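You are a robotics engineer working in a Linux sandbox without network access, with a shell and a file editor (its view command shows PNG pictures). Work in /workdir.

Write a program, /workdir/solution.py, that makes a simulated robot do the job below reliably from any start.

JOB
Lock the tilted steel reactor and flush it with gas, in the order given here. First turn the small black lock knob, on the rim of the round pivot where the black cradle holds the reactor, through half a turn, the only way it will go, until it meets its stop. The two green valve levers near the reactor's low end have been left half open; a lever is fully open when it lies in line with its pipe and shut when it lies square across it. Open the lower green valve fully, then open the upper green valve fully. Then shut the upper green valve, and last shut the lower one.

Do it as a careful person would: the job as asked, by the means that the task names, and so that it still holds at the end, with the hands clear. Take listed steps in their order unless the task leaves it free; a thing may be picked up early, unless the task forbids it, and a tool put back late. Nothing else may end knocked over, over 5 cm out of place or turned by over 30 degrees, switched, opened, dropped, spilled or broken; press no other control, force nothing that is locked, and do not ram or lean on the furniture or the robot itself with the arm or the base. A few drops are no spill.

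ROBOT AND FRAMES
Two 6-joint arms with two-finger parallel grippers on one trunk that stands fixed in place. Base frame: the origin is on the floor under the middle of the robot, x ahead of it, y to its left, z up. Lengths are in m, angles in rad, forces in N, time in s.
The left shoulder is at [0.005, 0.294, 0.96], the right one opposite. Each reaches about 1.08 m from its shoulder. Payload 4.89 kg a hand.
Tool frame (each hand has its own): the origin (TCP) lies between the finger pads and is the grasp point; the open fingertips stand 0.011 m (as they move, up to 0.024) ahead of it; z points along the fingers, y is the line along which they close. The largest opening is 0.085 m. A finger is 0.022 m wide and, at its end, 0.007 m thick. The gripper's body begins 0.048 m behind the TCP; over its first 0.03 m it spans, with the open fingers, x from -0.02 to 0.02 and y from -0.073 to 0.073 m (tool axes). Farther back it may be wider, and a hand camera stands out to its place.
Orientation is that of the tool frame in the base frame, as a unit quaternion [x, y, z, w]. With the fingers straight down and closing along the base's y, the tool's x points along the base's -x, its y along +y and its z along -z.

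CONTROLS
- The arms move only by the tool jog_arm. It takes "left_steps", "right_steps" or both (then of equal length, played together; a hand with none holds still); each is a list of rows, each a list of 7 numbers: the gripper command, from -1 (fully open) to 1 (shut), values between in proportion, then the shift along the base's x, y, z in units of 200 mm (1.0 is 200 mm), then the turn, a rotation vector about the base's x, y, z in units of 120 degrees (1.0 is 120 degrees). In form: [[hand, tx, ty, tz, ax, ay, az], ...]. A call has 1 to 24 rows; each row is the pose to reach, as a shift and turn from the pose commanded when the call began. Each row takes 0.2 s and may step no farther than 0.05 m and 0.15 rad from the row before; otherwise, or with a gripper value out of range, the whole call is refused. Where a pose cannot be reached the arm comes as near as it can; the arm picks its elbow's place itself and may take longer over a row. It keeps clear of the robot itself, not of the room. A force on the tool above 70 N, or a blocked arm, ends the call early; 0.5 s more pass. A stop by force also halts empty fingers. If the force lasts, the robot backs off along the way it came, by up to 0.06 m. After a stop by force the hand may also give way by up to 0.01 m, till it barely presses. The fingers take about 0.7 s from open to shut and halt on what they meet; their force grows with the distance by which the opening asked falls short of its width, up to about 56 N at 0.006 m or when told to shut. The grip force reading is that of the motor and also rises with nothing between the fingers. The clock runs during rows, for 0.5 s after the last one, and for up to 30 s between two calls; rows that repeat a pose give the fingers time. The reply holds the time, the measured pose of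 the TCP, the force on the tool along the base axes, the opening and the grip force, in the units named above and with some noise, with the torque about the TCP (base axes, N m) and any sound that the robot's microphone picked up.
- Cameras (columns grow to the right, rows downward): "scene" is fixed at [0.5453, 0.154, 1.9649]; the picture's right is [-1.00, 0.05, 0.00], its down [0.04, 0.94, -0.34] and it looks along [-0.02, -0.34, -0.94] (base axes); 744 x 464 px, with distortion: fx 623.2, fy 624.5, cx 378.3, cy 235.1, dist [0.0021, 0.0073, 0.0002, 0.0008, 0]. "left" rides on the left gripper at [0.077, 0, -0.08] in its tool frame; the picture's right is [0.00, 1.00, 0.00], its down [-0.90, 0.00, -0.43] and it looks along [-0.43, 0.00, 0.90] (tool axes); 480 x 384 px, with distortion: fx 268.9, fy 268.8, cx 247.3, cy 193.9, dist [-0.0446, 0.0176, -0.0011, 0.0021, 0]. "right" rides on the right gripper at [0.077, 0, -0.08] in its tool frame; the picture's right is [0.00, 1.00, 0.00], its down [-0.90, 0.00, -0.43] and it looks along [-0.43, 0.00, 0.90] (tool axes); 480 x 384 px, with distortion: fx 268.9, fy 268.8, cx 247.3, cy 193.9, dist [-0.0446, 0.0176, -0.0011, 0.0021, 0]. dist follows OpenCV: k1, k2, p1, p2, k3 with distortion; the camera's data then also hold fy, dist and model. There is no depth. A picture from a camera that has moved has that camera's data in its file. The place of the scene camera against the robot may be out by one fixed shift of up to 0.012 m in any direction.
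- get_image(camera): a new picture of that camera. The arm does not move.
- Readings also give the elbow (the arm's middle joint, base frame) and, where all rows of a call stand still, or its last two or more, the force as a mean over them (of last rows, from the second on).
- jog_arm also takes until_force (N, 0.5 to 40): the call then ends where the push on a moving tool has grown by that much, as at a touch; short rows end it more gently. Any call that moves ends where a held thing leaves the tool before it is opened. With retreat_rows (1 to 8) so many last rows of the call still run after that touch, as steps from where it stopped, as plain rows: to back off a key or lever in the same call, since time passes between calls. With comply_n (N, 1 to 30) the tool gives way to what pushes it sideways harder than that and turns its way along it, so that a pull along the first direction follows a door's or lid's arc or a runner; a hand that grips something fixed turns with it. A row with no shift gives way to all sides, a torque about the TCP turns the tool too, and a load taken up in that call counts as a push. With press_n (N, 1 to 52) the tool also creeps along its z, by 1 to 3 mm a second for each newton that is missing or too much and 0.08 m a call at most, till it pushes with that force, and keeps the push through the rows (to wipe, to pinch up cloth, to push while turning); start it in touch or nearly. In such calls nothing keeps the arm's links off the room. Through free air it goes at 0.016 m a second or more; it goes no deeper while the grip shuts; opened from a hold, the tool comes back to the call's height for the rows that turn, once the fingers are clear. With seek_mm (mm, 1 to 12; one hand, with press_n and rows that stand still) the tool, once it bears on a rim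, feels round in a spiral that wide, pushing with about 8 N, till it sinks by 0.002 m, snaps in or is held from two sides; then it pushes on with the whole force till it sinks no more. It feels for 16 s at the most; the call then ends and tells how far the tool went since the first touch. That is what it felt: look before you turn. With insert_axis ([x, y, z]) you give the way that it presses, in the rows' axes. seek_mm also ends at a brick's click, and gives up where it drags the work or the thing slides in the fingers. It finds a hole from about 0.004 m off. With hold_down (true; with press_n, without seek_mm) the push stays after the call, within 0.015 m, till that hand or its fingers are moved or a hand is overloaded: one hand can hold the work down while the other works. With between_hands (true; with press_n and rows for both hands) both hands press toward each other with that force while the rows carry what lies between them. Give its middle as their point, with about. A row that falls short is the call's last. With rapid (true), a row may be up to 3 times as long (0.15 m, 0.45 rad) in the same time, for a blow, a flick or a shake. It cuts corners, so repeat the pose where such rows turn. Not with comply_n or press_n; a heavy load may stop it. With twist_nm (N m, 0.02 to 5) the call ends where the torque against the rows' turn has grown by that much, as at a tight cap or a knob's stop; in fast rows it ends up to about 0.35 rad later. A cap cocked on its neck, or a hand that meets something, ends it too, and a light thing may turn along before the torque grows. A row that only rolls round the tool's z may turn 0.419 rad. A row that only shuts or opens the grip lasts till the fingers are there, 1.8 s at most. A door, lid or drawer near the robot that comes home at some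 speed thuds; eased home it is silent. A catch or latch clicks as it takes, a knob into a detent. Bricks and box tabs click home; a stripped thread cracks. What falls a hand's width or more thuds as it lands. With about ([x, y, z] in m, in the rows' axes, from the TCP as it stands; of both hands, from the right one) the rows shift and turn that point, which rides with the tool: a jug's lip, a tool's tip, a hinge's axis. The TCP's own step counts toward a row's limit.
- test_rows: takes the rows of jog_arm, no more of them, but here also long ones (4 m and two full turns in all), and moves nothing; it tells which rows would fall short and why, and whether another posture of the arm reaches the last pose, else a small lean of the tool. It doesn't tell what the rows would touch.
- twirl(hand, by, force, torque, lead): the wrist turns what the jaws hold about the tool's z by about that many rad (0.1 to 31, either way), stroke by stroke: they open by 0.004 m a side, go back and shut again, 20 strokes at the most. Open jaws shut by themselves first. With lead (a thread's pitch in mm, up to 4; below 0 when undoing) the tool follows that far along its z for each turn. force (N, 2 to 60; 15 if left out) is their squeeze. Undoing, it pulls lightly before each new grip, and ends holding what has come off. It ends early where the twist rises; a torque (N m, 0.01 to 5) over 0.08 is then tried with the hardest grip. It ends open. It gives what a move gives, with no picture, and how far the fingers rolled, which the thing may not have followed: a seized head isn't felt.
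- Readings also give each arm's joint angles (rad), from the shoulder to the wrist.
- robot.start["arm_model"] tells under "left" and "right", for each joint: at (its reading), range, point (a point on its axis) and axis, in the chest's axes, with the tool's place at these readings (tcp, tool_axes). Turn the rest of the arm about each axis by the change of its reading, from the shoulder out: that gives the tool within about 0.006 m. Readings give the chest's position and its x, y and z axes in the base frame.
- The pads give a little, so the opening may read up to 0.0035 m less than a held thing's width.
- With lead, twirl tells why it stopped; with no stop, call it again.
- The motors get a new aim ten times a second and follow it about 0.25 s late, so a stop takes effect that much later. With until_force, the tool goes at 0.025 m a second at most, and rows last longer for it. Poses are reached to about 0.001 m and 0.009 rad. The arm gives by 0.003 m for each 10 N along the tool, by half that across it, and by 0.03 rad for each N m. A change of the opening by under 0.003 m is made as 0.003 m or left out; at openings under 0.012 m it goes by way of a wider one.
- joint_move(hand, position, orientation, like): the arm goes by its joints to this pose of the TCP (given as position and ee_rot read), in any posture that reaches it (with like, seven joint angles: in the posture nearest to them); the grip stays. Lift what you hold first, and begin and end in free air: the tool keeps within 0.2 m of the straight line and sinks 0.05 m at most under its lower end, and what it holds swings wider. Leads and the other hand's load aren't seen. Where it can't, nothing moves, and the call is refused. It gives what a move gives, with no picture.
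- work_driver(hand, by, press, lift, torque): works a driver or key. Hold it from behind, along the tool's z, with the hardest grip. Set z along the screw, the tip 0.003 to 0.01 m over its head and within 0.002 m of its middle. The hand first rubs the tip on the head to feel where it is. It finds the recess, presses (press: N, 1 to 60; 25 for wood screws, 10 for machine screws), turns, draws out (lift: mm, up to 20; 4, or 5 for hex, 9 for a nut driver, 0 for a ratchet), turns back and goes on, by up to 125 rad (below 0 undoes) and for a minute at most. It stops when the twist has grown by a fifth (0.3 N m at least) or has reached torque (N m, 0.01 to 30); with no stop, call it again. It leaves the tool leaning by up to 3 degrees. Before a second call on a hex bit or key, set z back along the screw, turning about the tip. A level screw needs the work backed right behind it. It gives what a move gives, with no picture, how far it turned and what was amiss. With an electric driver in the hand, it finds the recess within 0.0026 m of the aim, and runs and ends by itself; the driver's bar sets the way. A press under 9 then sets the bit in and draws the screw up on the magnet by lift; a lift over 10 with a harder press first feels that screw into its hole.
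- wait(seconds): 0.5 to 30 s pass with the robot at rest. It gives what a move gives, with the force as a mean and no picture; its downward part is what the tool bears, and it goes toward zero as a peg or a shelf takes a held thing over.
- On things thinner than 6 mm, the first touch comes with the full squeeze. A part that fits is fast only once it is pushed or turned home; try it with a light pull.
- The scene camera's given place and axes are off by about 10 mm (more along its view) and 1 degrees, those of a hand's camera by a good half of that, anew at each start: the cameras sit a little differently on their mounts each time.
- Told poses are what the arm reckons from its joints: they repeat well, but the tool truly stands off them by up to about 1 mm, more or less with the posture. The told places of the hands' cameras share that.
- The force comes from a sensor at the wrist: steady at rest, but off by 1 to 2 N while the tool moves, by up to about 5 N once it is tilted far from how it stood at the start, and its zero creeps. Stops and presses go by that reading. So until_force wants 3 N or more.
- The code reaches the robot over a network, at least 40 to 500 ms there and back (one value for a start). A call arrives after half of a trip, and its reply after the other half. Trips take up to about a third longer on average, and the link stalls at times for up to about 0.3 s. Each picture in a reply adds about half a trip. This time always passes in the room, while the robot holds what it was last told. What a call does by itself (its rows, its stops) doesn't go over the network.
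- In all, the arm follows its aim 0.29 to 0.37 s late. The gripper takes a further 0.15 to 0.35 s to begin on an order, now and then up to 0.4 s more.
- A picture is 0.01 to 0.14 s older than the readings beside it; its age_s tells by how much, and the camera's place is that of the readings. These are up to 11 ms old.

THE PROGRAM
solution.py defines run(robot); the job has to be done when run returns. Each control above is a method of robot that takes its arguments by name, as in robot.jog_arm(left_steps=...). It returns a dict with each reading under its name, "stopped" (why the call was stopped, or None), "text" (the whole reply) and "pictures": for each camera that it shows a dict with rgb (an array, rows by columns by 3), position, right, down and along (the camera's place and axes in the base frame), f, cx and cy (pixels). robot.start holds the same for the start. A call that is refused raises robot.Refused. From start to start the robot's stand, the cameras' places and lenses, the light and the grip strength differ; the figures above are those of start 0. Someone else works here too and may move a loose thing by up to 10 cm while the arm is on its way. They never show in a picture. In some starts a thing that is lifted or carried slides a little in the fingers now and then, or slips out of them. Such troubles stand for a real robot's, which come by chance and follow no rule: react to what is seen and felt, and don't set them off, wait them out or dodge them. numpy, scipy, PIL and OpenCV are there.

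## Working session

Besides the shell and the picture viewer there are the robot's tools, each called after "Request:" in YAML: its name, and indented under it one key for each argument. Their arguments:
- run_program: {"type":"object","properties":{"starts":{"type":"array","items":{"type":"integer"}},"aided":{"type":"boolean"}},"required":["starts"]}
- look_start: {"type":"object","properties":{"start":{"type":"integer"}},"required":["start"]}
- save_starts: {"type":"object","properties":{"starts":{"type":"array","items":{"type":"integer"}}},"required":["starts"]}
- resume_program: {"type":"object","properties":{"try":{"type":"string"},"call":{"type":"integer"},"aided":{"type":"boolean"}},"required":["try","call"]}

Start 0 reads:
time: 0.0
left_position: [0.3612, 0.1418, 1.3703]
left_ee_rot: [0.001, 1.0, 0.0, 0.0]
left_wrist_force: [0.0, 0.0, 0.0]
left_wrist_torque: [0.0, 0.0, 0.0]
left_gripper_width: 0.0851
left_grip_force: 0.1
left_joint angles: [0.412, -0.073, 0.0, 1.023, 0.949, 1.571, 0.41]
left_elbow: [0.0289, 0.426, 1.3842]
right_position: [0.3413, -0.1851, 1.3938]
right_ee_rot: [0.0, 1.0, 0.001, 0.0]
right_wrist_force: [0.0, 0.0, 0.0]
right_wrist_torque: [0.0, 0.0, 0.0]
right_gripper_width: 0.0851
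right_grip_force: 0.1
right_joint angles: [0.321, -0.136, 0.0, 1.0, 0.866, 1.569, 0.321]
right_elbow: [0.003, -0.4311, 1.3811]
chest position: [0.0002, -0.0001, 0.9599]
chest axes: [[1.0, 0.0, 0.0], [0.0, 1.0, 0.0], [0.0, 0.0, 1.0]]
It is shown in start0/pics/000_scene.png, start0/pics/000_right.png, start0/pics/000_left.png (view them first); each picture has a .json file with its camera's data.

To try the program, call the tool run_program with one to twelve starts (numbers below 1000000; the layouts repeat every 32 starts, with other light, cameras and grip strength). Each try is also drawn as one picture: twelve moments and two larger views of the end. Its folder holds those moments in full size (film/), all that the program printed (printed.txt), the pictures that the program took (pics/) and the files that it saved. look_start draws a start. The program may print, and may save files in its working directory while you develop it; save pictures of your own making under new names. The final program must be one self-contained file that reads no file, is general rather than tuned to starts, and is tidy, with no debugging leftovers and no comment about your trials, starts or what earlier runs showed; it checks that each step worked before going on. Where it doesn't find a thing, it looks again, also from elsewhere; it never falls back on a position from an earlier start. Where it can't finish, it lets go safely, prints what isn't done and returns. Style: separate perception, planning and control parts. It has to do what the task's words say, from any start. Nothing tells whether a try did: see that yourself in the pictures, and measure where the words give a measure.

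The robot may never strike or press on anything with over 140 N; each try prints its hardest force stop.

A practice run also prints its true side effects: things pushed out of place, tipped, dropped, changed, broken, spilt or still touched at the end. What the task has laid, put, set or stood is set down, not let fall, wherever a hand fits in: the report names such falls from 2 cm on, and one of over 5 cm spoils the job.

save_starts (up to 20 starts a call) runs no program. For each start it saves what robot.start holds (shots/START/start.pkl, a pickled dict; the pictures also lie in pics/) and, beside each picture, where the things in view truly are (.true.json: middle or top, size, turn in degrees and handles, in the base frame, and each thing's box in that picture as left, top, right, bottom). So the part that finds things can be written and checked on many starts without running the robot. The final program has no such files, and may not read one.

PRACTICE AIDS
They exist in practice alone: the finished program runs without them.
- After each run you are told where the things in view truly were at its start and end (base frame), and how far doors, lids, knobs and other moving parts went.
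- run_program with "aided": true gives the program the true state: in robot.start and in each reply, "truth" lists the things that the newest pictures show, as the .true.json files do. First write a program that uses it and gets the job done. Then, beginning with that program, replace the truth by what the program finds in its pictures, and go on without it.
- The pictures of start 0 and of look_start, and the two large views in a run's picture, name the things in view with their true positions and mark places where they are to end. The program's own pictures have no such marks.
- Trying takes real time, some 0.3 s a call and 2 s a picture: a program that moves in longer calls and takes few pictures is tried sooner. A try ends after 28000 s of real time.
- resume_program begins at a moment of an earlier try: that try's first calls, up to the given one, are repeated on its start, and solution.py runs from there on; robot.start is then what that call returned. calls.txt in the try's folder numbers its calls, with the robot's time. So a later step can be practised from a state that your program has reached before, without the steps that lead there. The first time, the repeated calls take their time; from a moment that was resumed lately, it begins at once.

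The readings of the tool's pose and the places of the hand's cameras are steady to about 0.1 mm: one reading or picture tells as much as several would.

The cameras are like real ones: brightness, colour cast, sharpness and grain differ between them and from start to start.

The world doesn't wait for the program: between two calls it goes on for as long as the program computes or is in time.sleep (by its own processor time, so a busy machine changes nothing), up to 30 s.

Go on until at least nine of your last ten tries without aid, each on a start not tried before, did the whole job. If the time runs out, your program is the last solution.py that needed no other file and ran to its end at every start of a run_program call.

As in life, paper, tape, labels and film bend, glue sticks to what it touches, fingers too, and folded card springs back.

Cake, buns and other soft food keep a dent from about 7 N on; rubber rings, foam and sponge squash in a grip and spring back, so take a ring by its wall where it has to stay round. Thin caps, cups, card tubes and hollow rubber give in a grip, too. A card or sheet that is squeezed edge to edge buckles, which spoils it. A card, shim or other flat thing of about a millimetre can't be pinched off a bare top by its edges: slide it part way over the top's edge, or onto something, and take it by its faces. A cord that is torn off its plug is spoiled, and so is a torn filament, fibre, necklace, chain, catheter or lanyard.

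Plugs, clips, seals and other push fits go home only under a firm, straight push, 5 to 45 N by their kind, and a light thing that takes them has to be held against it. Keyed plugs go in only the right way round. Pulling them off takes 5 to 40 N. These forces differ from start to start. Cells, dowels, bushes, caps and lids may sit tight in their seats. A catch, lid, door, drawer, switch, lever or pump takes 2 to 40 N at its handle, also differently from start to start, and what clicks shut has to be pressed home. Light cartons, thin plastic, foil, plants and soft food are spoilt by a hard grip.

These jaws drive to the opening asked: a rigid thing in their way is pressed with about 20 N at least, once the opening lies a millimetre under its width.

```bash
cd /workdir; ls -laR . | head -50; cat start0/pics/*.json; nproc; python3 --version; python3 -c "import cv2, scipy, numpy; print(cv2.__version__, scipy.__version__, numpy.__version__)"
```

```text
.:
total 16
drwxr-xr-x  4 agent agent 4096 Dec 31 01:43 .
drwxr-xr-x 22 root  root  4096 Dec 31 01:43 ..
drwxr-xr-x  2 agent agent 4096 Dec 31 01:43 pics
drwxr-xr-x  3 agent agent 4096 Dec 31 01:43 start0

./pics:
total 8
drwxr-xr-x 2 agent agent 4096 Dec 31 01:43 .
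drwxr-xr-x 4 agent agent 4096 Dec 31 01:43 ..

./start0:
total 12
drwxr-xr-x 3 agent agent 4096 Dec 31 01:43 .
drwxr-xr-x 4 agent agent 4096 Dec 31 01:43 ..
drwxr-xr-x 2 agent agent 4096 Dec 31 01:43 pics

./start0/pics:
total 1104
drwxr-xr-x 2 agent agent   4096 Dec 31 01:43 .
drwxr-xr-x 3 agent agent   4096 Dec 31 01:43 ..
-rw-r--r-- 1 agent agent    275 Jan  1  1970 000_left.json
-rw-r--r-- 1 agent agent 292994 Jan  1  1970 000_left.png
-rw-r--r-- 1 agent agent    274 Jan  1  1970 000_right.json
-rw-r--r-- 1 agent agent 259698 Jan  1  1970 000_right.png
-rw-r--r-- 1 agent agent    273 Jan  1  1970 000_scene.json
-rw-r--r-- 1 agent agent 550105 Jan  1  1970 000_scene.png
{"position": [0.2832, 0.142, 1.4502], "right": [0.0022, 1.0, -0.0003], "down": [0.9024, -0.0019, 0.4309], "along": [0.4309, -0.0012, -0.9024], "f": 268.9, "cx": 247.3, "cy": 193.9, "fy": 268.8, "dist": [-0.0446, 0.0176, -0.0011, 0.0021, 0], "model": "radial", "age_s": 0.023}{"position": [0.2644, -0.185, 1.4732], "right": [0.0007, 1.0, 0.0014], "down": [0.9019, -0.0013, 0.4318], "along": [0.4318, 0.0011, -0.9019], "f": 268.9, "cx": 247.3, "cy": 193.9, "fy": 268.8, "dist": [-0.0446, 0.0176, -0.0011, 0.0021, 0], "model": "radial", "age_s": 0.032}{"position": [0.5453, 0.154, 1.9649], "right": [-0.999, 0.0452, 0.0], "down": [0.0425, 0.9398, -0.3391], "along": [-0.0153, -0.3388, -0.9407], "f": 623.2, "cx": 378.3, "cy": 235.1, "fy": 624.5, "dist": [0.0021, 0.0073, 0.0002, 0.0008, 0], "model": "radial", "age_s": 0.093}2
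Python 3.13.15
4.12.0 1.16.1 2.3.5
```

View /workdir/start0/pics/000_scene.png

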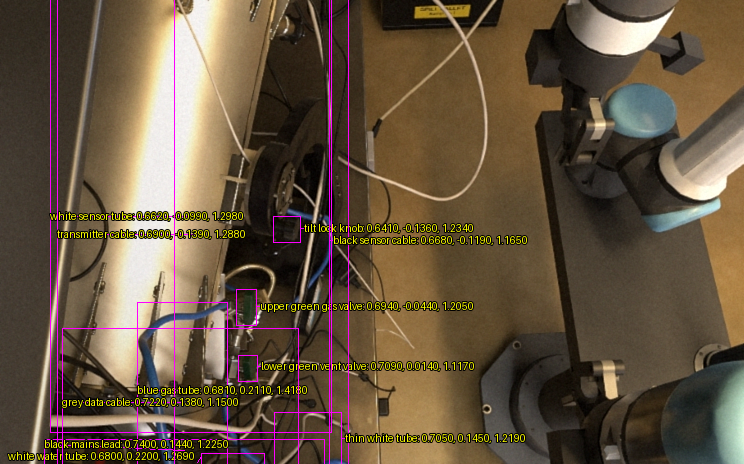

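View /workdir/start0/pics/000_right.png

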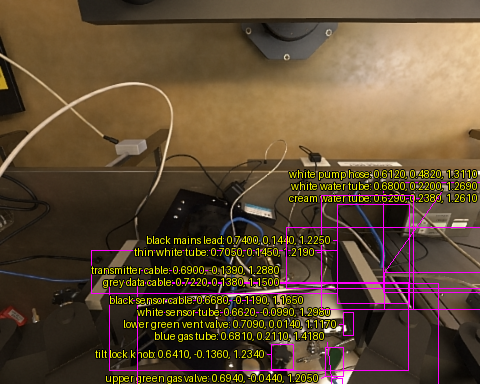

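View /workdir/start0/pics/000_left.png

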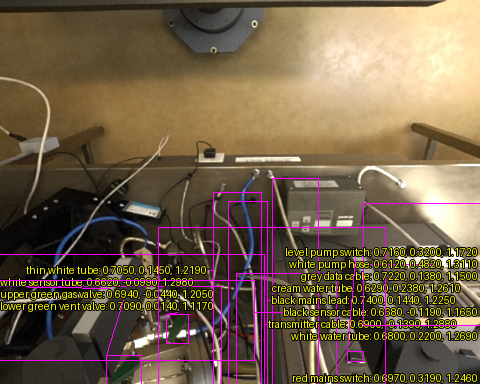

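Request:
save_starts:
  starts: [0,1,2,3,4,5,6,7,8,9,10,11,12,13,14,15]

```text
shots/0: start.pkl, pics/000_scene.true.json, pics/000_right.true.json, pics/000_left.true.json
shots/1: start.pkl, pics/000_scene.true.json, pics/000_right.true.json, pics/000_left.true.json
shots/2: start.pkl, pics/000_scene.true.json, pics/000_right.true.json, pics/000_left.true.json
shots/3: start.pkl, pics/000_scene.true.json, pics/000_right.true.json, pics/000_left.true.json
shots/4: start.pkl, pics/000_scene.true.json, pics/000_right.true.json, pics/000_left.true.json
shots/5: start.pkl, pics/000_scene.true.json, pics/000_right.true.json, pics/000_left.true.json
shots/6: start.pkl, pics/000_scene.true.json, pics/000_right.true.json, pics/000_left.true.json
shots/7: start.pkl, pics/000_scene.true.json, pics/000_right.true.json, pics/000_left.true.json
shots/8: start.pkl, pics/000_scene.true.json, pics/000_right.true.json, pics/000_left.true.json
shots/9: start.pkl, pics/000_scene.true.json, pics/000_right.true.json, pics/000_left.true.json
shots/10: start.pkl, pics/000_scene.true.json, pics/000_right.true.json, pics/000_left.true.json
shots/11: start.pkl, pics/000_scene.true.json, pics/000_right.true.json, pics/000_left.true.json
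shots/12: start.pkl, pics/000_scene.true.json, pics/000_right.true.json, pics/000_left.true.json
shots/13: start.pkl, pics/000_scene.true.json, pics/000_right.true.json, pics/000_left.true.json
shots/14: start.pkl, pics/000_scene.true.json, pics/000_right.true.json, pics/000_left.true.json
shots/15: start.pkl, pics/000_scene.true.json, pics/000_right.true.json, pics/000_left.true.json
```

Request:
look_start:
  start: 1

```text
time: 0.0
left_position: [0.3645, 0.1307, 1.3439]
left_ee_rot: [0.0, 1.0, -0.001, 0.0]
left_wrist_force: [0.0, 0.0, 0.0]
left_wrist_torque: [0.0, 0.0, 0.0]
left_gripper_width: 0.0851
left_grip_force: 0.0
left_joint angles: [0.433, -0.089, 0.0, 1.117, 1.028, 1.569, 0.433]
left_elbow: [0.023, 0.4301, 1.383]
right_position: [0.3596, -0.1453, 1.3437]
right_ee_rot: [0.0, 1.0, 0.0, -0.002]
right_wrist_force: [0.0, 0.0, 0.0]
right_wrist_torque: [0.0, 0.0, 0.0]
right_gripper_width: 0.0851
right_grip_force: 0.0
right_joint angles: [0.405, -0.119, 0.0, 1.143, 1.021, 1.569, 0.405]
right_elbow: [0.011, -0.4331, 1.3821]
chest position: [0.0, 0.0001, 0.9599]
chest axes: [[1.0, 0.0, 0.0], [0.0, 1.0, 0.0], [0.0, 0.0, 1.0]]
pictures: runs/002_start1/pics/000_scene.png, runs/002_start1/pics/000_right.png, runs/002_start1/pics/000_left.png
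```

```bash
cd /workdir; cat shots/0/pics/000_scene.true.json | python3 -m json.tool | head -300; python3 -c "
import pickle
d=pickle.load(open('shots/0/start.pkl','rb'))
for k,v in d.items():
    if k!='pictures': print(k, v)
print({k:(v if k!='rgb' else v.shape) for k,v in d['pictures']['scene'].items()})
"
```

```text
{
    "time_s": 0.0,
    "things": [
        {
            "name": "tilt lock knob",
            "centre": [
                0.641,
                -0.136,
                1.234
            ],
            "handles": [
                [
                    0.638,
                    -0.135,
                    1.234
                ]
            ],
            "moves": "turns",
            "axis": [
                -0.97,
                0.26,
                0.0
            ],
            "pivot": [
                0.659,
                -0.141,
                1.234
            ],
            "now": 180.0,
            "shut_open": [
                0.0,
                180.0
            ],
            "box": [
                273,
                216,
                300,
                242
            ]
        },
        {
            "name": "lower green vent valve",
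            "centre": [
                0.709,
                0.014,
                1.117
            ],
            "handles": [
                [
                    0.708,
                    0.011,
                    1.13
                ]
            ],
            "moves": "turns",
            "axis": [
                0.97,
                -0.26,
                0.0
            ],
            "pivot": [
                0.735,
                0.01,
                1.106
            ],
            "now": 45.0,
            "shut_open": [
                0.0,
                90.0
            ],
            "box": [
                238,
                355,
                257,
                381
            ]
        },
        {
            "name": "upper green gas valve",
            "centre": [
                0.694,
                -0.044,
                1.205
            ],
            "handles": [
                [
                    0.692,
                    -0.05,
                    1.215
                ]
            ],
            "moves": "turns",
            "axis": [
                -0.97,
                0.26,
                0.0
            ],
            "pivot": [
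                0.72,
                -0.045,
                1.196
            ],
            "now": 45.0,
            "shut_open": [
                0.0,
                90.0
            ],
            "box": [
                236,
                289,
                256,
                325
            ]
        },
        {
            "name": "cream water tube",
            "centre": [
                0.629,
                0.238,
                1.261
            ],
            "corners": [
                [
                    0.68,
                    0.259,
                    1.613
                ],
                [
                    0.68,
                    0.259,
                    1.653
                ],
                [
                    0.569,
                    0.217,
                    0.75
                ],
                [
                    0.569,
                    0.217,
                    0.75
                ]
            ],
            "top_z": 1.773
        },
        {
            "name": "blue gas tube",
            "centre": [
                0.681,
                0.211,
                1.418
            ],
            "corners": [
                [
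                    0.72,
                    -0.045,
                    1.221
                ],
                [
                    0.708,
                    0.495,
                    1.495
                ],
                [
                    0.635,
                    0.498,
                    1.451
                ],
                [
                    0.72,
                    -0.045,
                    1.221
                ]
            ],
            "top_z": 1.499,
            "box": [
                137,
                302,
                227,
                472
            ]
        },
        {
            "name": "white water tube",
            "centre": [
                0.68,
                0.22,
                1.269
            ],
            "corners": [
                [
                    0.83,
                    0.166,
                    0.86
                ],
                [
                    0.669,
                    0.276,
                    1.673
                ],
                [
                    0.617,
                    0.23,
                    1.141
                ],
                [
                    0.797,
                    0.117,
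                    0.888
                ]
            ],
            "top_z": 1.773,
            "box": [
                201,
                453,
                264,
                472
            ]
        },
        {
            "name": "white sensor tube",
            "centre": [
                0.662,
                -0.099,
                1.298
            ],
            "corners": [
                [
                    0.71,
                    0.118,
                    1.693
                ],
                [
                    0.709,
                    0.117,
                    1.633
                ],
                [
                    0.621,
                    -0.566,
                    1.309
                ],
                [
                    0.627,
                    -0.567,
                    1.328
                ]
            ],
            "top_z": 1.772,
            "box": [
                50,
                -2,
                331,
                432
            ]
        },
        {
            "name": "transmitter cable",
            "centre": [
                0.69,
                -0.139,
                1.288
            ],
            "corners": [
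                [
                    0.856,
                    0.05,
                    1.733
                ],
                [
                    0.715,
                    0.164,
                    1.206
                ],
                [
                    0.566,
                    -0.436,
                    1.148
                ],
                [
                    0.681,
                    -0.528,
                    1.525
                ]
            ],
            "top_z": 1.773,
            "box": [
                57,
                -2,
                348,
                472
            ]
        },
        {
            "name": "thin white tube",
            "centre": [
                0.705,
                0.145,
                1.219
            ],
stopped None
text time: 0.0
left_position: [0.3612, 0.1418, 1.3703]
left_ee_rot: [0.001, 1.0, 0.0, 0.0]
left_wrist_force: [0.0, 0.0, 0.0]
left_wrist_torque: [0.0, 0.0, 0.0]
left_gripper_width: 0.0851
left_grip_force: 0.1
left_joint angles: [0.412, -0.073, 0.0, 1.023, 0.949, 1.571, 0.41]
left_elbow: [0.0289, 0.426, 1.3842]
right_position: [0.3413, -0.1851, 1.3938]
right_ee_rot: [0.0, 1.0, 0.001, 0.0]
right_wrist_force: [0.0, 0.0, 0.0]
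right_wrist_torque: [0.0, 0.0, 0.0]
right_gripper_width: 0.0851
right_grip_force: 0.1
right_joint angles: [0.321, -0.136, 0.0, 1.0, 0.866, 1.569, 0.321]
right_elbow: [0.003, -0.4311, 1.3811]
chest position: [0.0002, -0.0001, 0.9599]
chest axes: [[1.0, 0.0, 0.0], [0.0, 1.0, 0.0], [0.0, 0.0, 1.0]]
time 0.0
left_position [0.3612, 0.1418, 1.3703]
left_ee_rot [0.001, 1.0, 0.0, 0.0]
left_wrist_force [0.0, 0.0, 0.0]
left_wrist_torque [0.0, 0.0, 0.0]
left_gripper_width 0.0851
left_grip_force 0.1
left_joint angles [0.412, -0.073, 0.0, 1.023, 0.949, 1.571, 0.41]
left_elbow [0.0289, 0.426, 1.3842]
right_position [0.3413, -0.1851, 1.3938]
right_ee_rot [0.0, 1.0, 0.001, 0.0]
right_wrist_force [0.0, 0.0, 0.0]
right_wrist_torque [0.0, 0.0, 0.0]
right_gripper_width 0.0851
right_grip_force 0.1
right_joint angles [0.321, -0.136, 0.0, 1.0, 0.866, 1.569, 0.321]
right_elbow [0.003, -0.4311, 1.3811]
chest position [0.0002, -0.0001, 0.9599]
chest axes [[1.0, 0.0, 0.0], [0.0, 1.0, 0.0], [0.0, 0.0, 1.0]]
arm_model {'left': {'at': [0.41242, -0.07383, 0.0, 1.02241, 0.94894, 1.5701, 0.41085], 'range': [[-2.96706, 2.96706], [-1.65806, 1.95477], [0.0, 0.0], [0.03491, 2.86234], [-1.15192, 4.76475], [-2.96706, 2.96706], [-3.05433, 3.05433]], 'point': [[0.06, 0.42, 0.0], [0.0047, 0.2936, 0.0], [0.0047, 0.2936, 0.0], [0.0285, 0.4261, 0.4238], [0.3203, 0.2984, 0.6523], [0.2694, 0.1821, 0.6523], [0.361, 0.1419, 0.5523]], 'axis': [[0.0, 0.0, -1.0], [0.4009, 0.9161, 0.0], [0.0, 0.0, 0.0], [0.4009, 0.9161, 0.0], [-0.4009, -0.9161, 0.0], [0.9161, -0.4009, 0.0003], [0.0, 0.0008, 1.0]], 'slides': [False, False, False, False, False, False, False], 'tcp': [0.361, 0.1418, 0.4103], 'tool_axes': [[-1.0, 0.0016, 0.0], [0.0016, 1.0, -0.0008], [0.0, -0.0008, -1.0]]}, 'right': {'at': [0.32079, -0.13544, 0.0, 0.99938, 0.86516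, 1.56975, 0.32132], 'range': [[-2.96706, 2.96706], [-1.65806, 1.95477], [0.0, 0.0], [0.03491, 2.86234], [-1.15192, 4.76475], [-2.96706, 2.96706], [-3.05433, 3.05433]], 'point': [[0.06, -0.42, 0.0], [0.0165, -0.289, 0.0], [0.0165, -0.289, 0.0], [0.0033, -0.4315, 0.4211], [0.2862, -0.3375, 0.6757], [0.2462, -0.217, 0.6757], [0.3411, -0.1853, 0.5758]], 'axis': [[0.0, 0.0, 1.0], [-0.3153, 0.949, 0.0], [0.0, 0.0, 0.0], [-0.3153, 0.949, 0.0], [0.3153, -0.949, 0.0], [-0.949, -0.3153, -0.0012], [0.0008, 0.0014, -1.0]], 'slides': [False, False, False, False, False, False, False], 'tcp': [0.3413, -0.1851, 0.4338], 'tool_axes': [[-1.0, 0.0005, -0.0008], [0.0005, 1.0, 0.0014], [0.0008, 0.0014, -1.0]]}}
{'position': array([0.5453, 0.154 , 1.9649]), 'right': array([-0.999 ,  0.0452,  0.    ]), 'down': array([ 0.0425,  0.9398, -0.3391]), 'along': array([-0.0153, -0.3388, -0.9407]), 'f': 623.2, 'cx': 378.3, 'cy': 235.1, 'fy': 624.5, 'dist': array([0.0021, 0.0073, 0.0002, 0.0008, 0.    ]), 'model': 'radial', 'age_s': 0.093, 'rgb': (464, 744, 3)}
```

View /workdir/shots/0/pics/000_scene.png

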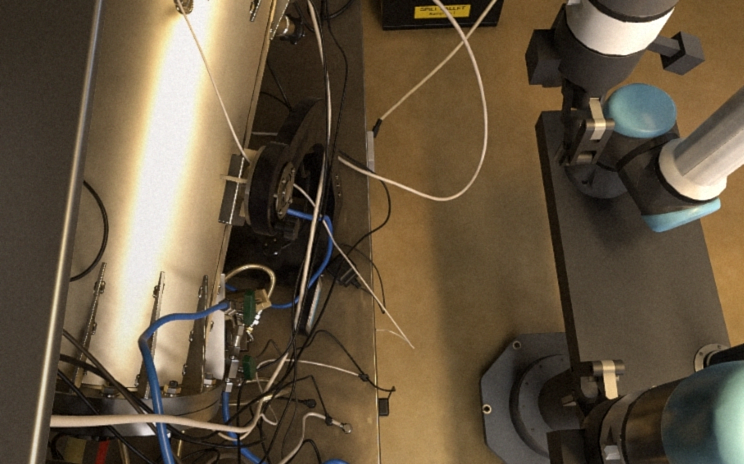

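```bash
cd /workdir; python3 -c "
import json,glob
for s in range(16):
    th={}
    for c in ['scene','left','right']:
        for t in json.load(open(f'shots/{s}/pics/000_{c}.true.json'))['things']:
            th.setdefault(t['name'],t)
    print('start',s, json.load(open(f'shots/{s}/pics/000_scene.json'))['position'])
    for n,t in th.items():
        if 'moves' in t: print('   ',n,t['centre'],t['handles'],t['moves'],t.get('axis'),t.get('pivot'),t['now'],t['shut_open'])
    if s<2: print([ (n,t['centre']) for n,t in th.items() if 'moves' not in t])
"
python3 -c "
from PIL import Image
for k in range(2):
    W=Image.new('RGB',(744*2,464*4))
    for i in range(8):
        W.paste(Image.open(f'shots/{k*8+i}/pics/000_scene.png'),(744*(i%2),464*(i//2)))
    W.save(f'/tmp/m{k}.png')
"
```

```text
start 0 [0.5453, 0.154, 1.9649]
    tilt lock knob [0.641, -0.136, 1.234] [[0.638, -0.135, 1.234]] turns [-0.97, 0.26, 0.0] [0.659, -0.141, 1.234] 180.0 [0.0, 180.0]
    lower green vent valve [0.709, 0.014, 1.117] [[0.708, 0.011, 1.13]] turns [0.97, -0.26, 0.0] [0.735, 0.01, 1.106] 45.0 [0.0, 90.0]
    upper green gas valve [0.694, -0.044, 1.205] [[0.692, -0.05, 1.215]] turns [-0.97, 0.26, 0.0] [0.72, -0.045, 1.196] 45.0 [0.0, 90.0]
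    red mains switch [0.697, 0.319, 1.246] [[0.693, 0.318, 1.246]] turns [1.0, 0.0, 0.0] [0.72, 0.324, 1.246] 0.0 [0.0, 90.0]Traceback (most recent call last):
  File "<string>", line 10, in <module>
    if 'moves' in t: print('   ',n,t['centre'],t['handles'],t['moves'],t.get('axis'),t.get('pivot'),t['now'],t['shut_open'])
                                               ~^^^^^^^^^^^
KeyError: 'handles'
```

View /tmp/m0.png

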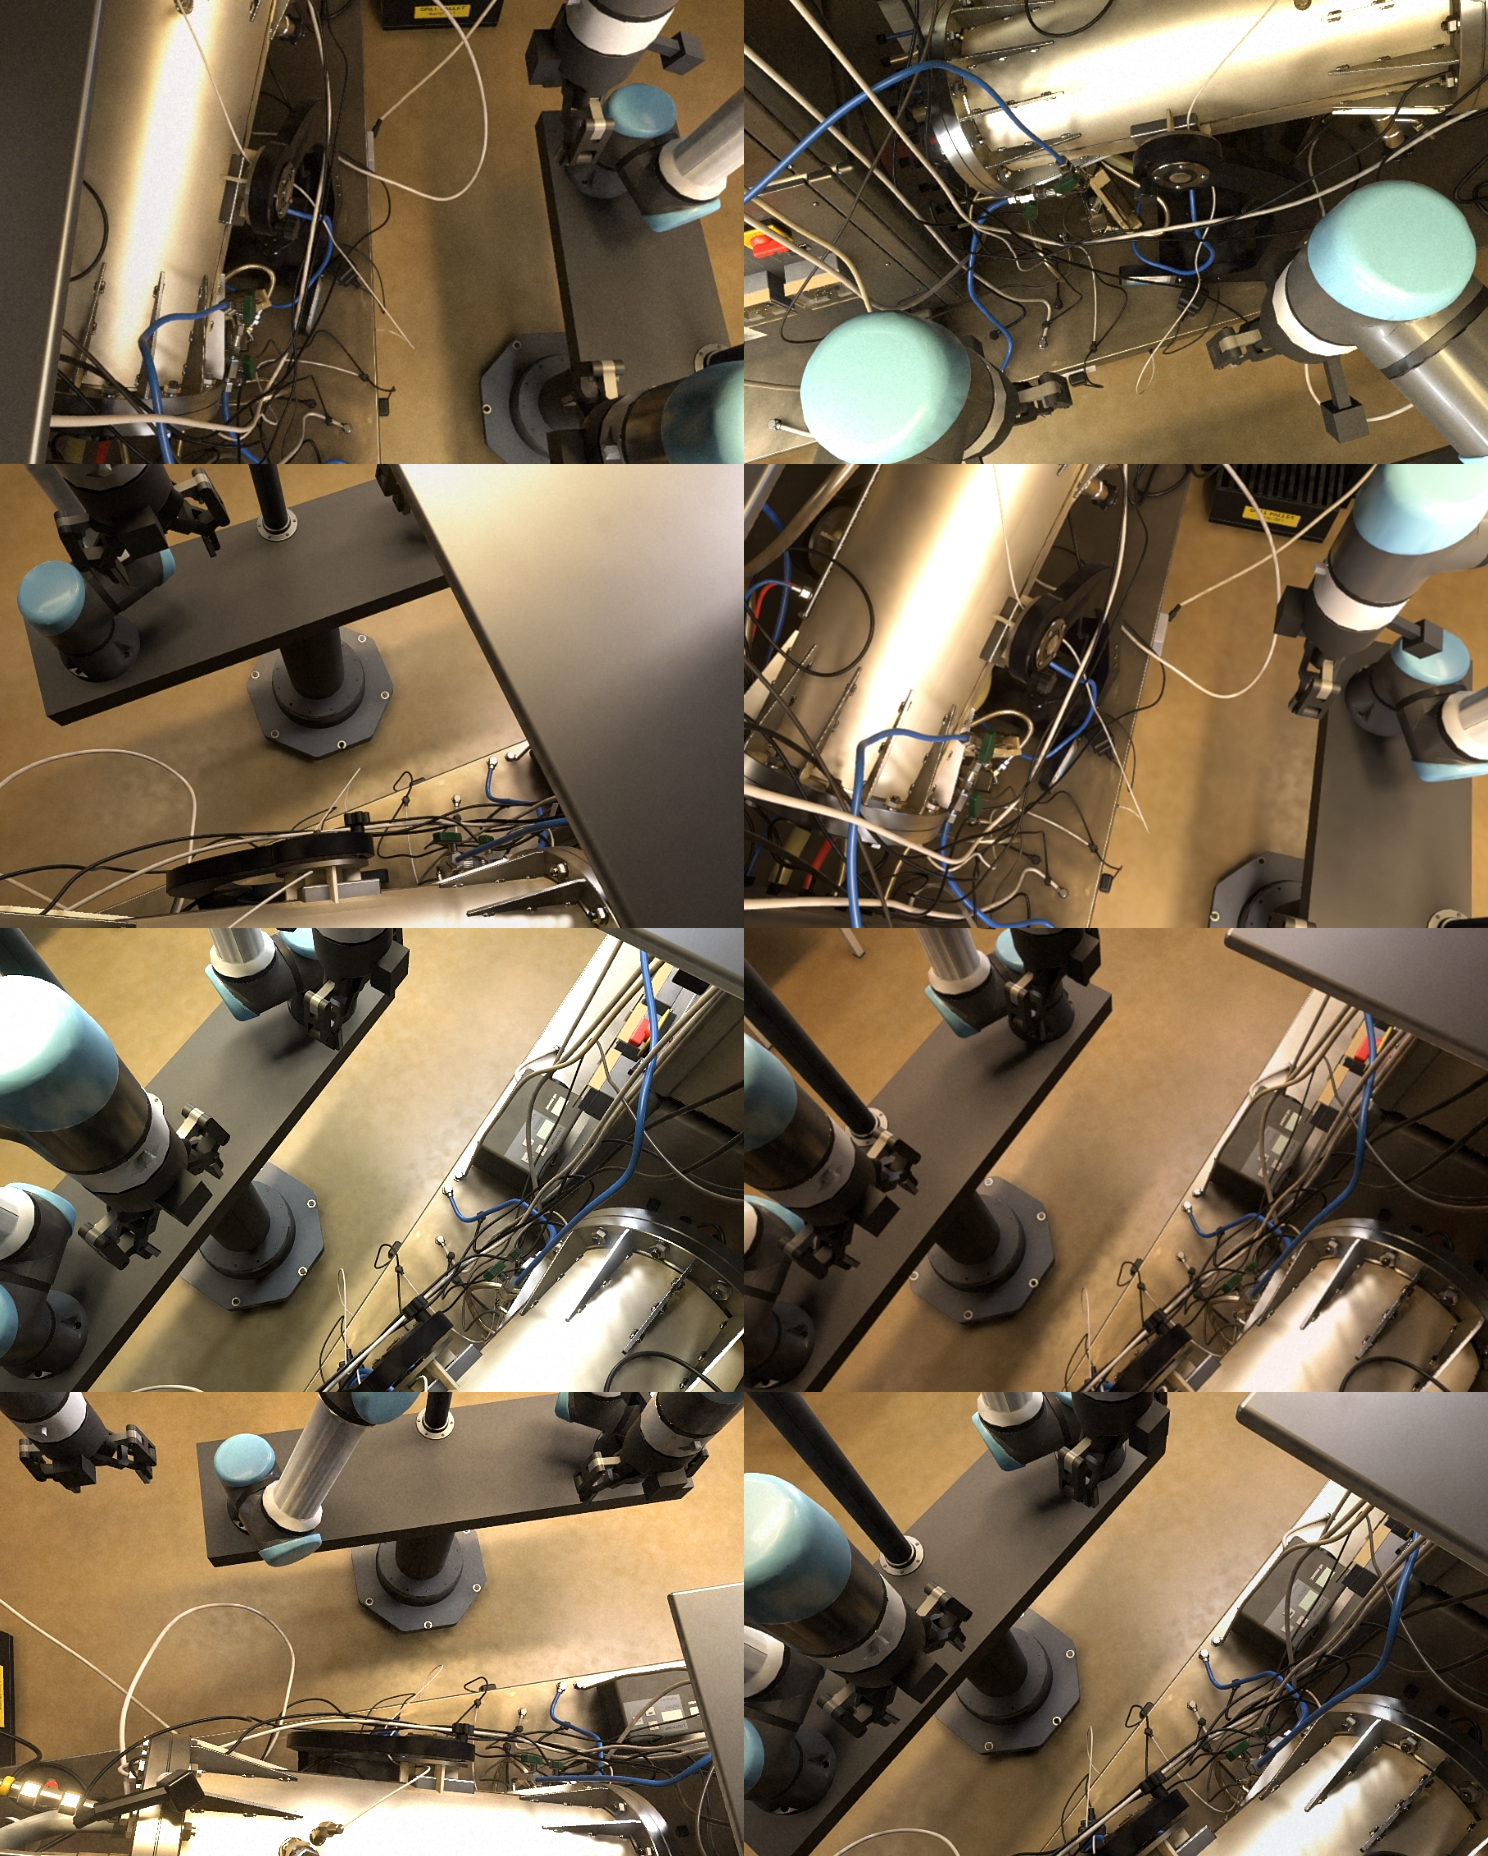

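```bash
cd /workdir; cat > /tmp/t.py <<'E'
import json,glob,sys
for s in map(int,sys.argv[1:]):
    th={}
    for c in ['scene','left','right']:
        for t in json.load(open(f'shots/{s}/pics/000_{c}.true.json'))['things']:
            th.setdefault(t['name'],t)
    print('start',s, json.load(open(f'shots/{s}/pics/000_scene.json'))['position'])
    for n,t in th.items():
        if 'moves' in t and ('knob' in n or 'valve' in n or s==0): print('   ',n,t['centre'],t.get('handles'),t['moves'],t.get('axis'),t.get('pivot'),t['now'],t['shut_open'])
    if s<1: print([ (n,t['centre']) for n,t in th.items() if 'moves' not in t])
E
python3 /tmp/t.py $(seq 0 15)
```

```text
start 0 [0.5453, 0.154, 1.9649]
    tilt lock knob [0.641, -0.136, 1.234] [[0.638, -0.135, 1.234]] turns [-0.97, 0.26, 0.0] [0.659, -0.141, 1.234] 180.0 [0.0, 180.0]
    lower green vent valve [0.709, 0.014, 1.117] [[0.708, 0.011, 1.13]] turns [0.97, -0.26, 0.0] [0.735, 0.01, 1.106] 45.0 [0.0, 90.0]
    upper green gas valve [0.694, -0.044, 1.205] [[0.692, -0.05, 1.215]] turns [-0.97, 0.26, 0.0] [0.72, -0.045, 1.196] 45.0 [0.0, 90.0]
    red mains switch [0.697, 0.319, 1.246] [[0.693, 0.318, 1.246]] turns [1.0, 0.0, 0.0] [0.72, 0.324, 1.246] 0.0 [0.0, 90.0]
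    level pump switch [0.716, 0.32, 1.172] None turns [0.0, 0.0, 1.0] [0.717, 0.32, 1.172] -12.0 [-12.0, 12.0]
[('cream water tube', [0.629, 0.238, 1.261]), ('blue gas tube', [0.681, 0.211, 1.418]), ('white water tube', [0.68, 0.22, 1.269]), ('white sensor tube', [0.662, -0.099, 1.298]), ('transmitter cable', [0.69, -0.139, 1.288]), ('thin white tube', [0.705, 0.145, 1.219]), ('black sensor cable', [0.668, -0.119, 1.165]), ('black mains lead', [0.74, 0.144, 1.225]), ('grey data cable', [0.722, 0.138, 1.15]), ('white pump hose', [0.612, 0.482, 1.311])]
start 1 [0.3099, 0.0308, 1.949]
    tilt lock knob [0.591, -0.086, 1.234] [[0.588, -0.085, 1.234]] turns [-0.97, 0.26, 0.0] [0.609, -0.091, 1.234] 180.0 [0.0, 180.0]
    lower green vent valve [0.659, 0.064, 1.117] [[0.658, 0.061, 1.13]] turns [0.97, -0.26, 0.0] [0.685, 0.06, 1.106] 45.0 [0.0, 90.0]
    upper green gas valve [0.644, 0.006, 1.205] [[0.642, 0.0, 1.215]] turns [-0.97, 0.26, 0.0] [0.67, 0.005, 1.196] 45.0 [0.0, 90.0]
start 2 [0.7364, -0.1246, 1.9566]
    tilt lock knob [0.641, -0.086, 1.234] [[0.638, -0.085, 1.234]] turns [-0.97, 0.26, 0.0] [0.659, -0.091, 1.234] 180.0 [0.0, 180.0]
    lower green vent valve [0.709, 0.064, 1.117] [[0.708, 0.061, 1.13]] turns [0.97, -0.26, 0.0] [0.735, 0.06, 1.106] 45.0 [0.0, 90.0]
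    upper green gas valve [0.694, 0.006, 1.205] [[0.692, 0.0, 1.215]] turns [-0.97, 0.26, 0.0] [0.72, 0.005, 1.196] 45.0 [0.0, 90.0]
start 3 [0.5007, 0.16, 1.9607]
    tilt lock knob [0.641, -0.136, 1.234] [[0.638, -0.135, 1.234]] turns [-0.97, 0.26, 0.0] [0.659, -0.141, 1.234] 180.0 [0.0, 180.0]
    lower green vent valve [0.709, 0.014, 1.117] [[0.708, 0.011, 1.13]] turns [0.97, -0.26, 0.0] [0.735, 0.01, 1.106] 45.0 [0.0, 90.0]
    upper green gas valve [0.694, -0.044, 1.205] [[0.692, -0.05, 1.215]] turns [-0.97, 0.26, 0.0] [0.72, -0.045, 1.196] 45.0 [0.0, 90.0]
start 4 [0.6119, -0.1939, 1.9402]
    tilt lock knob [0.591, -0.086, 1.234] [[0.588, -0.085, 1.234]] turns [-0.97, 0.26, 0.0] [0.609, -0.091, 1.234] 180.0 [0.0, 180.0]
    lower green vent valve [0.659, 0.064, 1.117] [[0.658, 0.061, 1.13]] turns [0.97, -0.26, 0.0] [0.685, 0.06, 1.106] 45.0 [0.0, 90.0]
    upper green gas valve [0.644, 0.006, 1.205] [[0.642, 0.0, 1.215]] turns [-0.97, 0.26, 0.0] [0.67, 0.005, 1.196] 45.0 [0.0, 90.0]
start 5 [0.6603, -0.1983, 1.9482]
    tilt lock knob [0.641, -0.086, 1.234] [[0.638, -0.085, 1.234]] turns [-0.97, 0.26, 0.0] [0.659, -0.091, 1.234] 180.0 [0.0, 180.0]
    lower green vent valve [0.709, 0.064, 1.117] [[0.708, 0.061, 1.13]] turns [0.97, -0.26, 0.0] [0.735, 0.06, 1.106] 45.0 [0.0, 90.0]
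    upper green gas valve [0.694, 0.006, 1.205] [[0.692, 0.0, 1.215]] turns [-0.97, 0.26, 0.0] [0.72, 0.005, 1.196] 45.0 [0.0, 90.0]
start 6 [0.6758, -0.275, 2.1031]
    tilt lock knob [0.641, -0.136, 1.234] [[0.638, -0.135, 1.234]] turns [-0.97, 0.26, 0.0] [0.659, -0.141, 1.234] 180.0 [0.0, 180.0]
    lower green vent valve [0.709, 0.014, 1.117] [[0.708, 0.011, 1.13]] turns [0.97, -0.26, 0.0] [0.735, 0.01, 1.106] 45.0 [0.0, 90.0]
    upper green gas valve [0.694, -0.044, 1.205] [[0.692, -0.05, 1.215]] turns [-0.97, 0.26, 0.0] [0.72, -0.045, 1.196] 45.0 [0.0, 90.0]
start 7 [0.6071, -0.1531, 1.9508]
    tilt lock knob [0.591, -0.086, 1.234] [[0.588, -0.085, 1.234]] turns [-0.97, 0.26, 0.0] [0.609, -0.091, 1.234] 180.0 [0.0, 180.0]
    lower green vent valve [0.659, 0.064, 1.117] [[0.658, 0.061, 1.13]] turns [0.97, -0.26, 0.0] [0.685, 0.06, 1.106] 45.0 [0.0, 90.0]
    upper green gas valve [0.644, 0.006, 1.205] [[0.642, 0.0, 1.215]] turns [-0.97, 0.26, 0.0] [0.67, 0.005, 1.196] 45.0 [0.0, 90.0]
start 8 [0.4388, 0.0167, 1.9788]
    tilt lock knob [0.641, -0.086, 1.234] [[0.638, -0.085, 1.234]] turns [-0.97, 0.26, 0.0] [0.659, -0.091, 1.234] 180.0 [0.0, 180.0]
    lower green vent valve [0.709, 0.064, 1.117] [[0.708, 0.061, 1.13]] turns [0.97, -0.26, 0.0] [0.735, 0.06, 1.106] 45.0 [0.0, 90.0]
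    upper green gas valve [0.694, 0.006, 1.205] [[0.692, 0.0, 1.215]] turns [-0.97, 0.26, 0.0] [0.72, 0.005, 1.196] 45.0 [0.0, 90.0]
start 9 [0.5442, 0.0255, 1.9894]
    tilt lock knob [0.641, -0.136, 1.234] [[0.638, -0.135, 1.234]] turns [-0.97, 0.26, 0.0] [0.659, -0.141, 1.234] 180.0 [0.0, 180.0]
    lower green vent valve [0.709, 0.014, 1.117] [[0.708, 0.011, 1.13]] turns [0.97, -0.26, 0.0] [0.735, 0.01, 1.106] 45.0 [0.0, 90.0]
    upper green gas valve [0.694, -0.044, 1.205] [[0.692, -0.05, 1.215]] turns [-0.97, 0.26, 0.0] [0.72, -0.045, 1.196] 45.0 [0.0, 90.0]
start 10 [0.6861, -0.1296, 1.9307]
    tilt lock knob [0.591, -0.086, 1.234] [[0.588, -0.085, 1.234]] turns [-0.97, 0.26, 0.0] [0.609, -0.091, 1.234] 180.0 [0.0, 180.0]
    lower green vent valve [0.659, 0.064, 1.117] [[0.658, 0.061, 1.13]] turns [0.97, -0.26, 0.0] [0.685, 0.06, 1.106] 45.0 [0.0, 90.0]
    upper green gas valve [0.644, 0.006, 1.205] [[0.642, 0.0, 1.215]] turns [-0.97, 0.26, 0.0] [0.67, 0.005, 1.196] 45.0 [0.0, 90.0]
start 11 [0.4612, -0.0942, 1.974]
    tilt lock knob [0.641, -0.086, 1.234] [[0.638, -0.085, 1.234]] turns [-0.97, 0.26, 0.0] [0.659, -0.091, 1.234] 180.0 [0.0, 180.0]
    lower green vent valve [0.709, 0.064, 1.117] [[0.708, 0.061, 1.13]] turns [0.97, -0.26, 0.0] [0.735, 0.06, 1.106] 45.0 [0.0, 90.0]
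    upper green gas valve [0.694, 0.006, 1.205] [[0.692, 0.0, 1.215]] turns [-0.97, 0.26, 0.0] [0.72, 0.005, 1.196] 45.0 [0.0, 90.0]
start 12 [0.4641, -0.0747, 1.9861]
    tilt lock knob [0.641, -0.136, 1.234] [[0.638, -0.135, 1.234]] turns [-0.97, 0.26, 0.0] [0.659, -0.141, 1.234] 180.0 [0.0, 180.0]
    lower green vent valve [0.709, 0.014, 1.117] [[0.708, 0.011, 1.13]] turns [0.97, -0.26, 0.0] [0.735, 0.01, 1.106] 45.0 [0.0, 90.0]
    upper green gas valve [0.694, -0.044, 1.205] [[0.692, -0.05, 1.215]] turns [-0.97, 0.26, 0.0] [0.72, -0.045, 1.196] 45.0 [0.0, 90.0]
start 13 [0.3884, -0.0836, 1.9504]
    tilt lock knob [0.591, -0.086, 1.234] [[0.588, -0.085, 1.234]] turns [-0.97, 0.26, 0.0] [0.609, -0.091, 1.234] 180.0 [0.0, 180.0]
    lower green vent valve [0.659, 0.064, 1.117] [[0.658, 0.061, 1.13]] turns [0.97, -0.26, 0.0] [0.685, 0.06, 1.106] 45.0 [0.0, 90.0]
    upper green gas valve [0.644, 0.006, 1.205] [[0.642, 0.0, 1.215]] turns [-0.97, 0.26, 0.0] [0.67, 0.005, 1.196] 45.0 [0.0, 90.0]
start 14 [0.607, -0.1445, 1.9692]
    tilt lock knob [0.641, -0.086, 1.234] [[0.638, -0.085, 1.234]] turns [-0.97, 0.26, 0.0] [0.659, -0.091, 1.234] 180.0 [0.0, 180.0]
    lower green vent valve [0.709, 0.064, 1.117] [[0.708, 0.061, 1.13]] turns [0.97, -0.26, 0.0] [0.735, 0.06, 1.106] 45.0 [0.0, 90.0]
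    upper green gas valve [0.694, 0.006, 1.205] [[0.692, 0.0, 1.215]] turns [-0.97, 0.26, 0.0] [0.72, 0.005, 1.196] 45.0 [0.0, 90.0]
start 15 [0.5453, 0.0998, 1.9706]
    tilt lock knob [0.641, -0.136, 1.234] [[0.638, -0.135, 1.234]] turns [-0.97, 0.26, 0.0] [0.659, -0.141, 1.234] 180.0 [0.0, 180.0]
    lower green vent valve [0.709, 0.014, 1.117] [[0.708, 0.011, 1.13]] turns [0.97, -0.26, 0.0] [0.735, 0.01, 1.106] 45.0 [0.0, 90.0]
    upper green gas valve [0.694, -0.044, 1.205] [[0.692, -0.05, 1.215]] turns [-0.97, 0.26, 0.0] [0.72, -0.045, 1.196] 45.0 [0.0, 90.0]
```

```bash
mkdir -p /workdir/dev; cd /workdir; cat > dev/kin.py <<'E'
import numpy as np, pickle
from scipy.spatial.transform import Rotation as Rot
from scipy.optimize import least_squares
class Arm:
    def __init__(s, start, hand):
        m=start['arm_model'][hand]
        s.at=np.array(m['at']); s.rng=np.array(m['range']); s.pt=np.array(m['point']); s.ax=np.array(m['axis'])
        s.tcp=np.array(m['tcp']); s.R=np.array(m['tool_axes']).T
        s.o=np.array(start['chest position'])
        s.idx=[0,1,3,4,5,6]
    def fk(s,q,allp=False):
        R=np.eye(3); t=np.zeros(3); pts=[]
        for i in s.idx:
            pts.append(R@s.pt[i]+t+s.o)
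            a=s.ax[i]/np.linalg.norm(s.ax[i])
            r=Rot.from_rotvec(a*(q[i]-s.at[i])).as_matrix()
            t=t+R@(s.pt[i]-r@s.pt[i]); R=R@r
        p=R@s.tcp+t+s.o
        return (p,R@s.R,pts) if allp else (p,R@s.R)
    def ik(s,p,R,q0):
        q=np.array(q0,float)
        def f(x):
            q[s.idx]=x; pp,RR=s.fk(q)
            return np.r_[pp-p,0.3*Rot.from_matrix(RR@R.T).as_rotvec()]
        r=least_squares(f,q[s.idx]); q[s.idx]=r.x
        return q.copy(), np.linalg.norm(r.fun)
def frame(z,roll):
    z=np.array(z,float); z/=np.linalg.norm(z)
    x=np.array([0,0,-1.]); x=x-z*(x@z); x/=np.linalg.norm(x)
    R=np.c_[x,np.cross(z,x),z]
    return R@Rot.from_rotvec([0,0,roll]).as_matrix()
if __name__=='__main__':
    st=pickle.load(open('shots/0/start.pkl','rb'))
    np.set_printoptions(precision=2,suppress=True,linewidth=150)
    n=np.array([.966,-.259,0])
    for h in ['left','right']:
        a=Arm(st,h)
        for name,p in [('knob',[0.638,-0.135,1.234]),('low',[.708,.011,1.11]),('up',[.692,-.05,1.2]),('knob1',[0.588,-0.085,1.234]),('low1',[.658,.061,1.11])]:
            for back in [0,.15]:
                P=np.array(p)-back*n
                q=a.at.copy(); p0,R0=a.fk(q); R1=frame(n,0)
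                for u in np.linspace(0,1,15):
                    q,e=a.ik(p0+(P-p0)*u,Rot.from_rotvec(u*Rot.from_matrix(R1@R0.T).as_rotvec()).as_matrix()@R0,q)
                print(h,name,back,q,round(e,4),a.fk(q,True)[2][2])
E
python3 dev/kin.py
```

```text
left knob 0 [ 0.74  0.59  0.    1.45  3.62  2.04 -0.  ] 0.0 [0.23 0.26 1.31]
left knob 0.15 [ 0.88  0.37  0.    1.8   3.74  2.19 -0.  ] 0.0 [0.15 0.3  1.36]
left low 0 [ 0.45  0.65  0.    1.75  3.97  1.75 -0.  ] 0.0 [0.29 0.3  1.3 ]
left low 0.15 [ 0.52  0.44  0.    2.15  4.16  1.83 -0.  ] 0.0 [0.21 0.32 1.34]
left up 0 [ 0.56  0.57  0.    1.6   3.73  1.87 -0.  ] 0.0 [0.25 0.29 1.32]
left up 0.15 [ 0.66  0.32  0.    1.98  3.88  1.97 -0.  ] 0.0 [0.16 0.33 1.36]
left knob1 0 [ 0.73  0.44  0.    1.69  3.71  2.04 -0.  ] 0.0 [0.19 0.29 1.34]
left knob1 0.15 [ 0.9   0.23  0.    1.99  3.8   2.21 -0.  ] 0.0 [0.12 0.34 1.37]
left low1 0 [ 0.39  0.54  0.    1.97  4.08  1.7  -0.  ] 0.0 [0.26 0.33 1.33]
left low1 0.15 [ 0.46  0.33  0.    2.36  4.26  1.77 -0.  ] 0.0 [0.18 0.35 1.36]
right knob 0 [0.51 0.36 0.   1.82 3.75 2.35 0.  ] 0.0 [ 0.19 -0.34  1.36]
right knob 0.15 [0.78 0.24 0.   1.98 3.8  2.61 0.  ] 0.0 [ 0.13 -0.34  1.37]
right low 0 [0.66 0.84 0.   1.37 3.78 2.5  0.  ] 0.0 [ 0.3  -0.22  1.24]
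right low 0.15 [0.88 0.75 0.   1.55 3.87 2.71 0.  ] 0.0 [ 0.24 -0.19  1.27]
right up 0 [0.6  0.6  0.   1.53 3.71 2.43 0.  ] 0.0 [ 0.26 -0.28  1.31]
right up 0.15 [0.83 0.5  0.   1.71 3.78 2.66 0.  ] 0.0 [ 0.19 -0.27  1.33]
right knob1 0 [0.66 0.37 0.   1.8  3.74 2.49 0.  ] 0.0 [ 0.18 -0.32  1.36]
right knob1 0.15 [0.95 0.3  0.   1.9  3.77 2.78 0.  ] 0.0 [ 0.13 -0.31  1.37]
right low1 0 [0.77 0.86 0.   1.33 3.76 2.61 0.  ] 0.0 [ 0.29 -0.19  1.24]
right low1 0.15 [0.99 0.8  0.   1.46 3.82 2.83 0.  ] 0.0 [ 0.22 -0.16  1.26]
```

```bash
cd /workdir; cat > dev/lib0.py <<'E'
import numpy as np, pickle, json
from scipy.spatial.transform import Rotation as Rot
np.set_printoptions(precision=4,suppress=True,linewidth=150)
def frame(z,roll=0):
    z=np.array(z,float); z/=np.linalg.norm(z)
    x=np.array([0,0,-1.]); x=x-z*(x@z); x/=np.linalg.norm(x)
    R=np.c_[x,np.cross(z,x),z]
    return R@Rot.from_rotvec([0,0,roll]).as_matrix()
class Hand:
    def __init__(s,robot,name):
        s.r=robot; s.n=name; s.last=robot.start
        s.p=np.array(robot.start[name+'_position']); s.R=Rot.from_quat(robot.start[name+'_ee_rot']).as_matrix(); s.g=-1
        s.k=0
    def meas(s):
        return np.array(s.last[s.n+'_position']), Rot.from_quat(s.last[s.n+'_ee_rot']).as_matrix()
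    def go(s,p,R=None,g=None,step=0.045,rstep=0.14,hold=0,rv=None,**kw):
        p=np.array(p,float); R=s.R if R is None else R
        if g is not None: s.g=g
        if rv is None: rv=Rot.from_matrix(R@s.R.T).as_rotvec()
        d=p-s.p
        n=int(max(1,np.ceil(np.linalg.norm(d)/step),np.ceil(np.linalg.norm(rv)/rstep)))
        done=0
        while done<n:
            m=min(24-hold,n-done)
            rows=[[s.g,*(d*i/n/0.2),*(rv*i/n/(2*np.pi/3))] for i in range(1,m+1)]
            if done+m==n: rows+= [rows[-1]]*hold
            rows=[[float(v) for v in r] for r in rows]
            s.last=s.r.jog_arm(**{s.n+'_steps':rows},**kw)
            done+=m
            s.p=s.p+d*m/n; s.R=Rot.from_rotvec(rv*m/n).as_matrix()@s.R
            if s.last['stopped']:
                print('STOP',s.last['stopped']); s.p,s.R=s.meas(); break
        pm,Rm=s.meas()
        print(s.n,'t',s.last['time'],'p',pm,'err',pm-s.p,'rerr',Rot.from_matrix(Rm@s.R.T).as_rotvec(),'F',s.last[s.n+'_wrist_force'],'T',s.last[s.n+'_wrist_torque'],'w',s.last[s.n+'_gripper_width'],s.last[s.n+'_grip_force'],'q',s.last[s.n+'_joint angles'])
        return s.last
    def snap(s,tag,cam=None):
        cam=cam or s.n
        r=s.r.get_image(camera=cam)
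        pickle.dump(dict(pic=r['pictures'][cam],truth=r.get('truth'),p=s.p,R=s.R),open(f'{tag}.pkl','wb'))
        from PIL import Image
        Image.fromarray(r['pictures'][cam]['rgb']).save(f'{tag}.png')
        return r
E
cat > dev/p1.py <<'E'
def run(robot):
    L=Hand(robot,'left'); Rr=Hand(robot,'right')
    r=Rr.go([0.25,-0.42,1.38])
    print(r['text']); print(r.keys(), r['pictures'].keys())
    n=np.array([.966,-.259,0])
    L.go([0.36,0.08,1.30],frame([.7,-.2,-.7]))
    L.snap('a0')
    L.go([0.42,0.02,1.25],frame([.9,-.25,-.43]))
    r=L.snap('a1'); print(r['text'])
    L.go([0.47,0.0,1.18],frame(n))
    L.snap('a2')
    L.go([0.47,0.0,1.18],frame(n,1.5))
    L.snap('a3')
    L.go([0.47,0.0,1.18],frame(n,3.0))
    L.snap('a4')
    L.go([0.52,-0.1,1.234],frame(n,3.0))
    L.snap('a5')
    L.go([0.52,0.0,1.2],frame(n,3.0))
    L.go([0.57,0.02,1.16],frame(n,3.0))
    L.snap('a6')
    L.snap('s','scene')
E
cat dev/lib0.py dev/p1.py > solution.py
```

```text
(no output)
```

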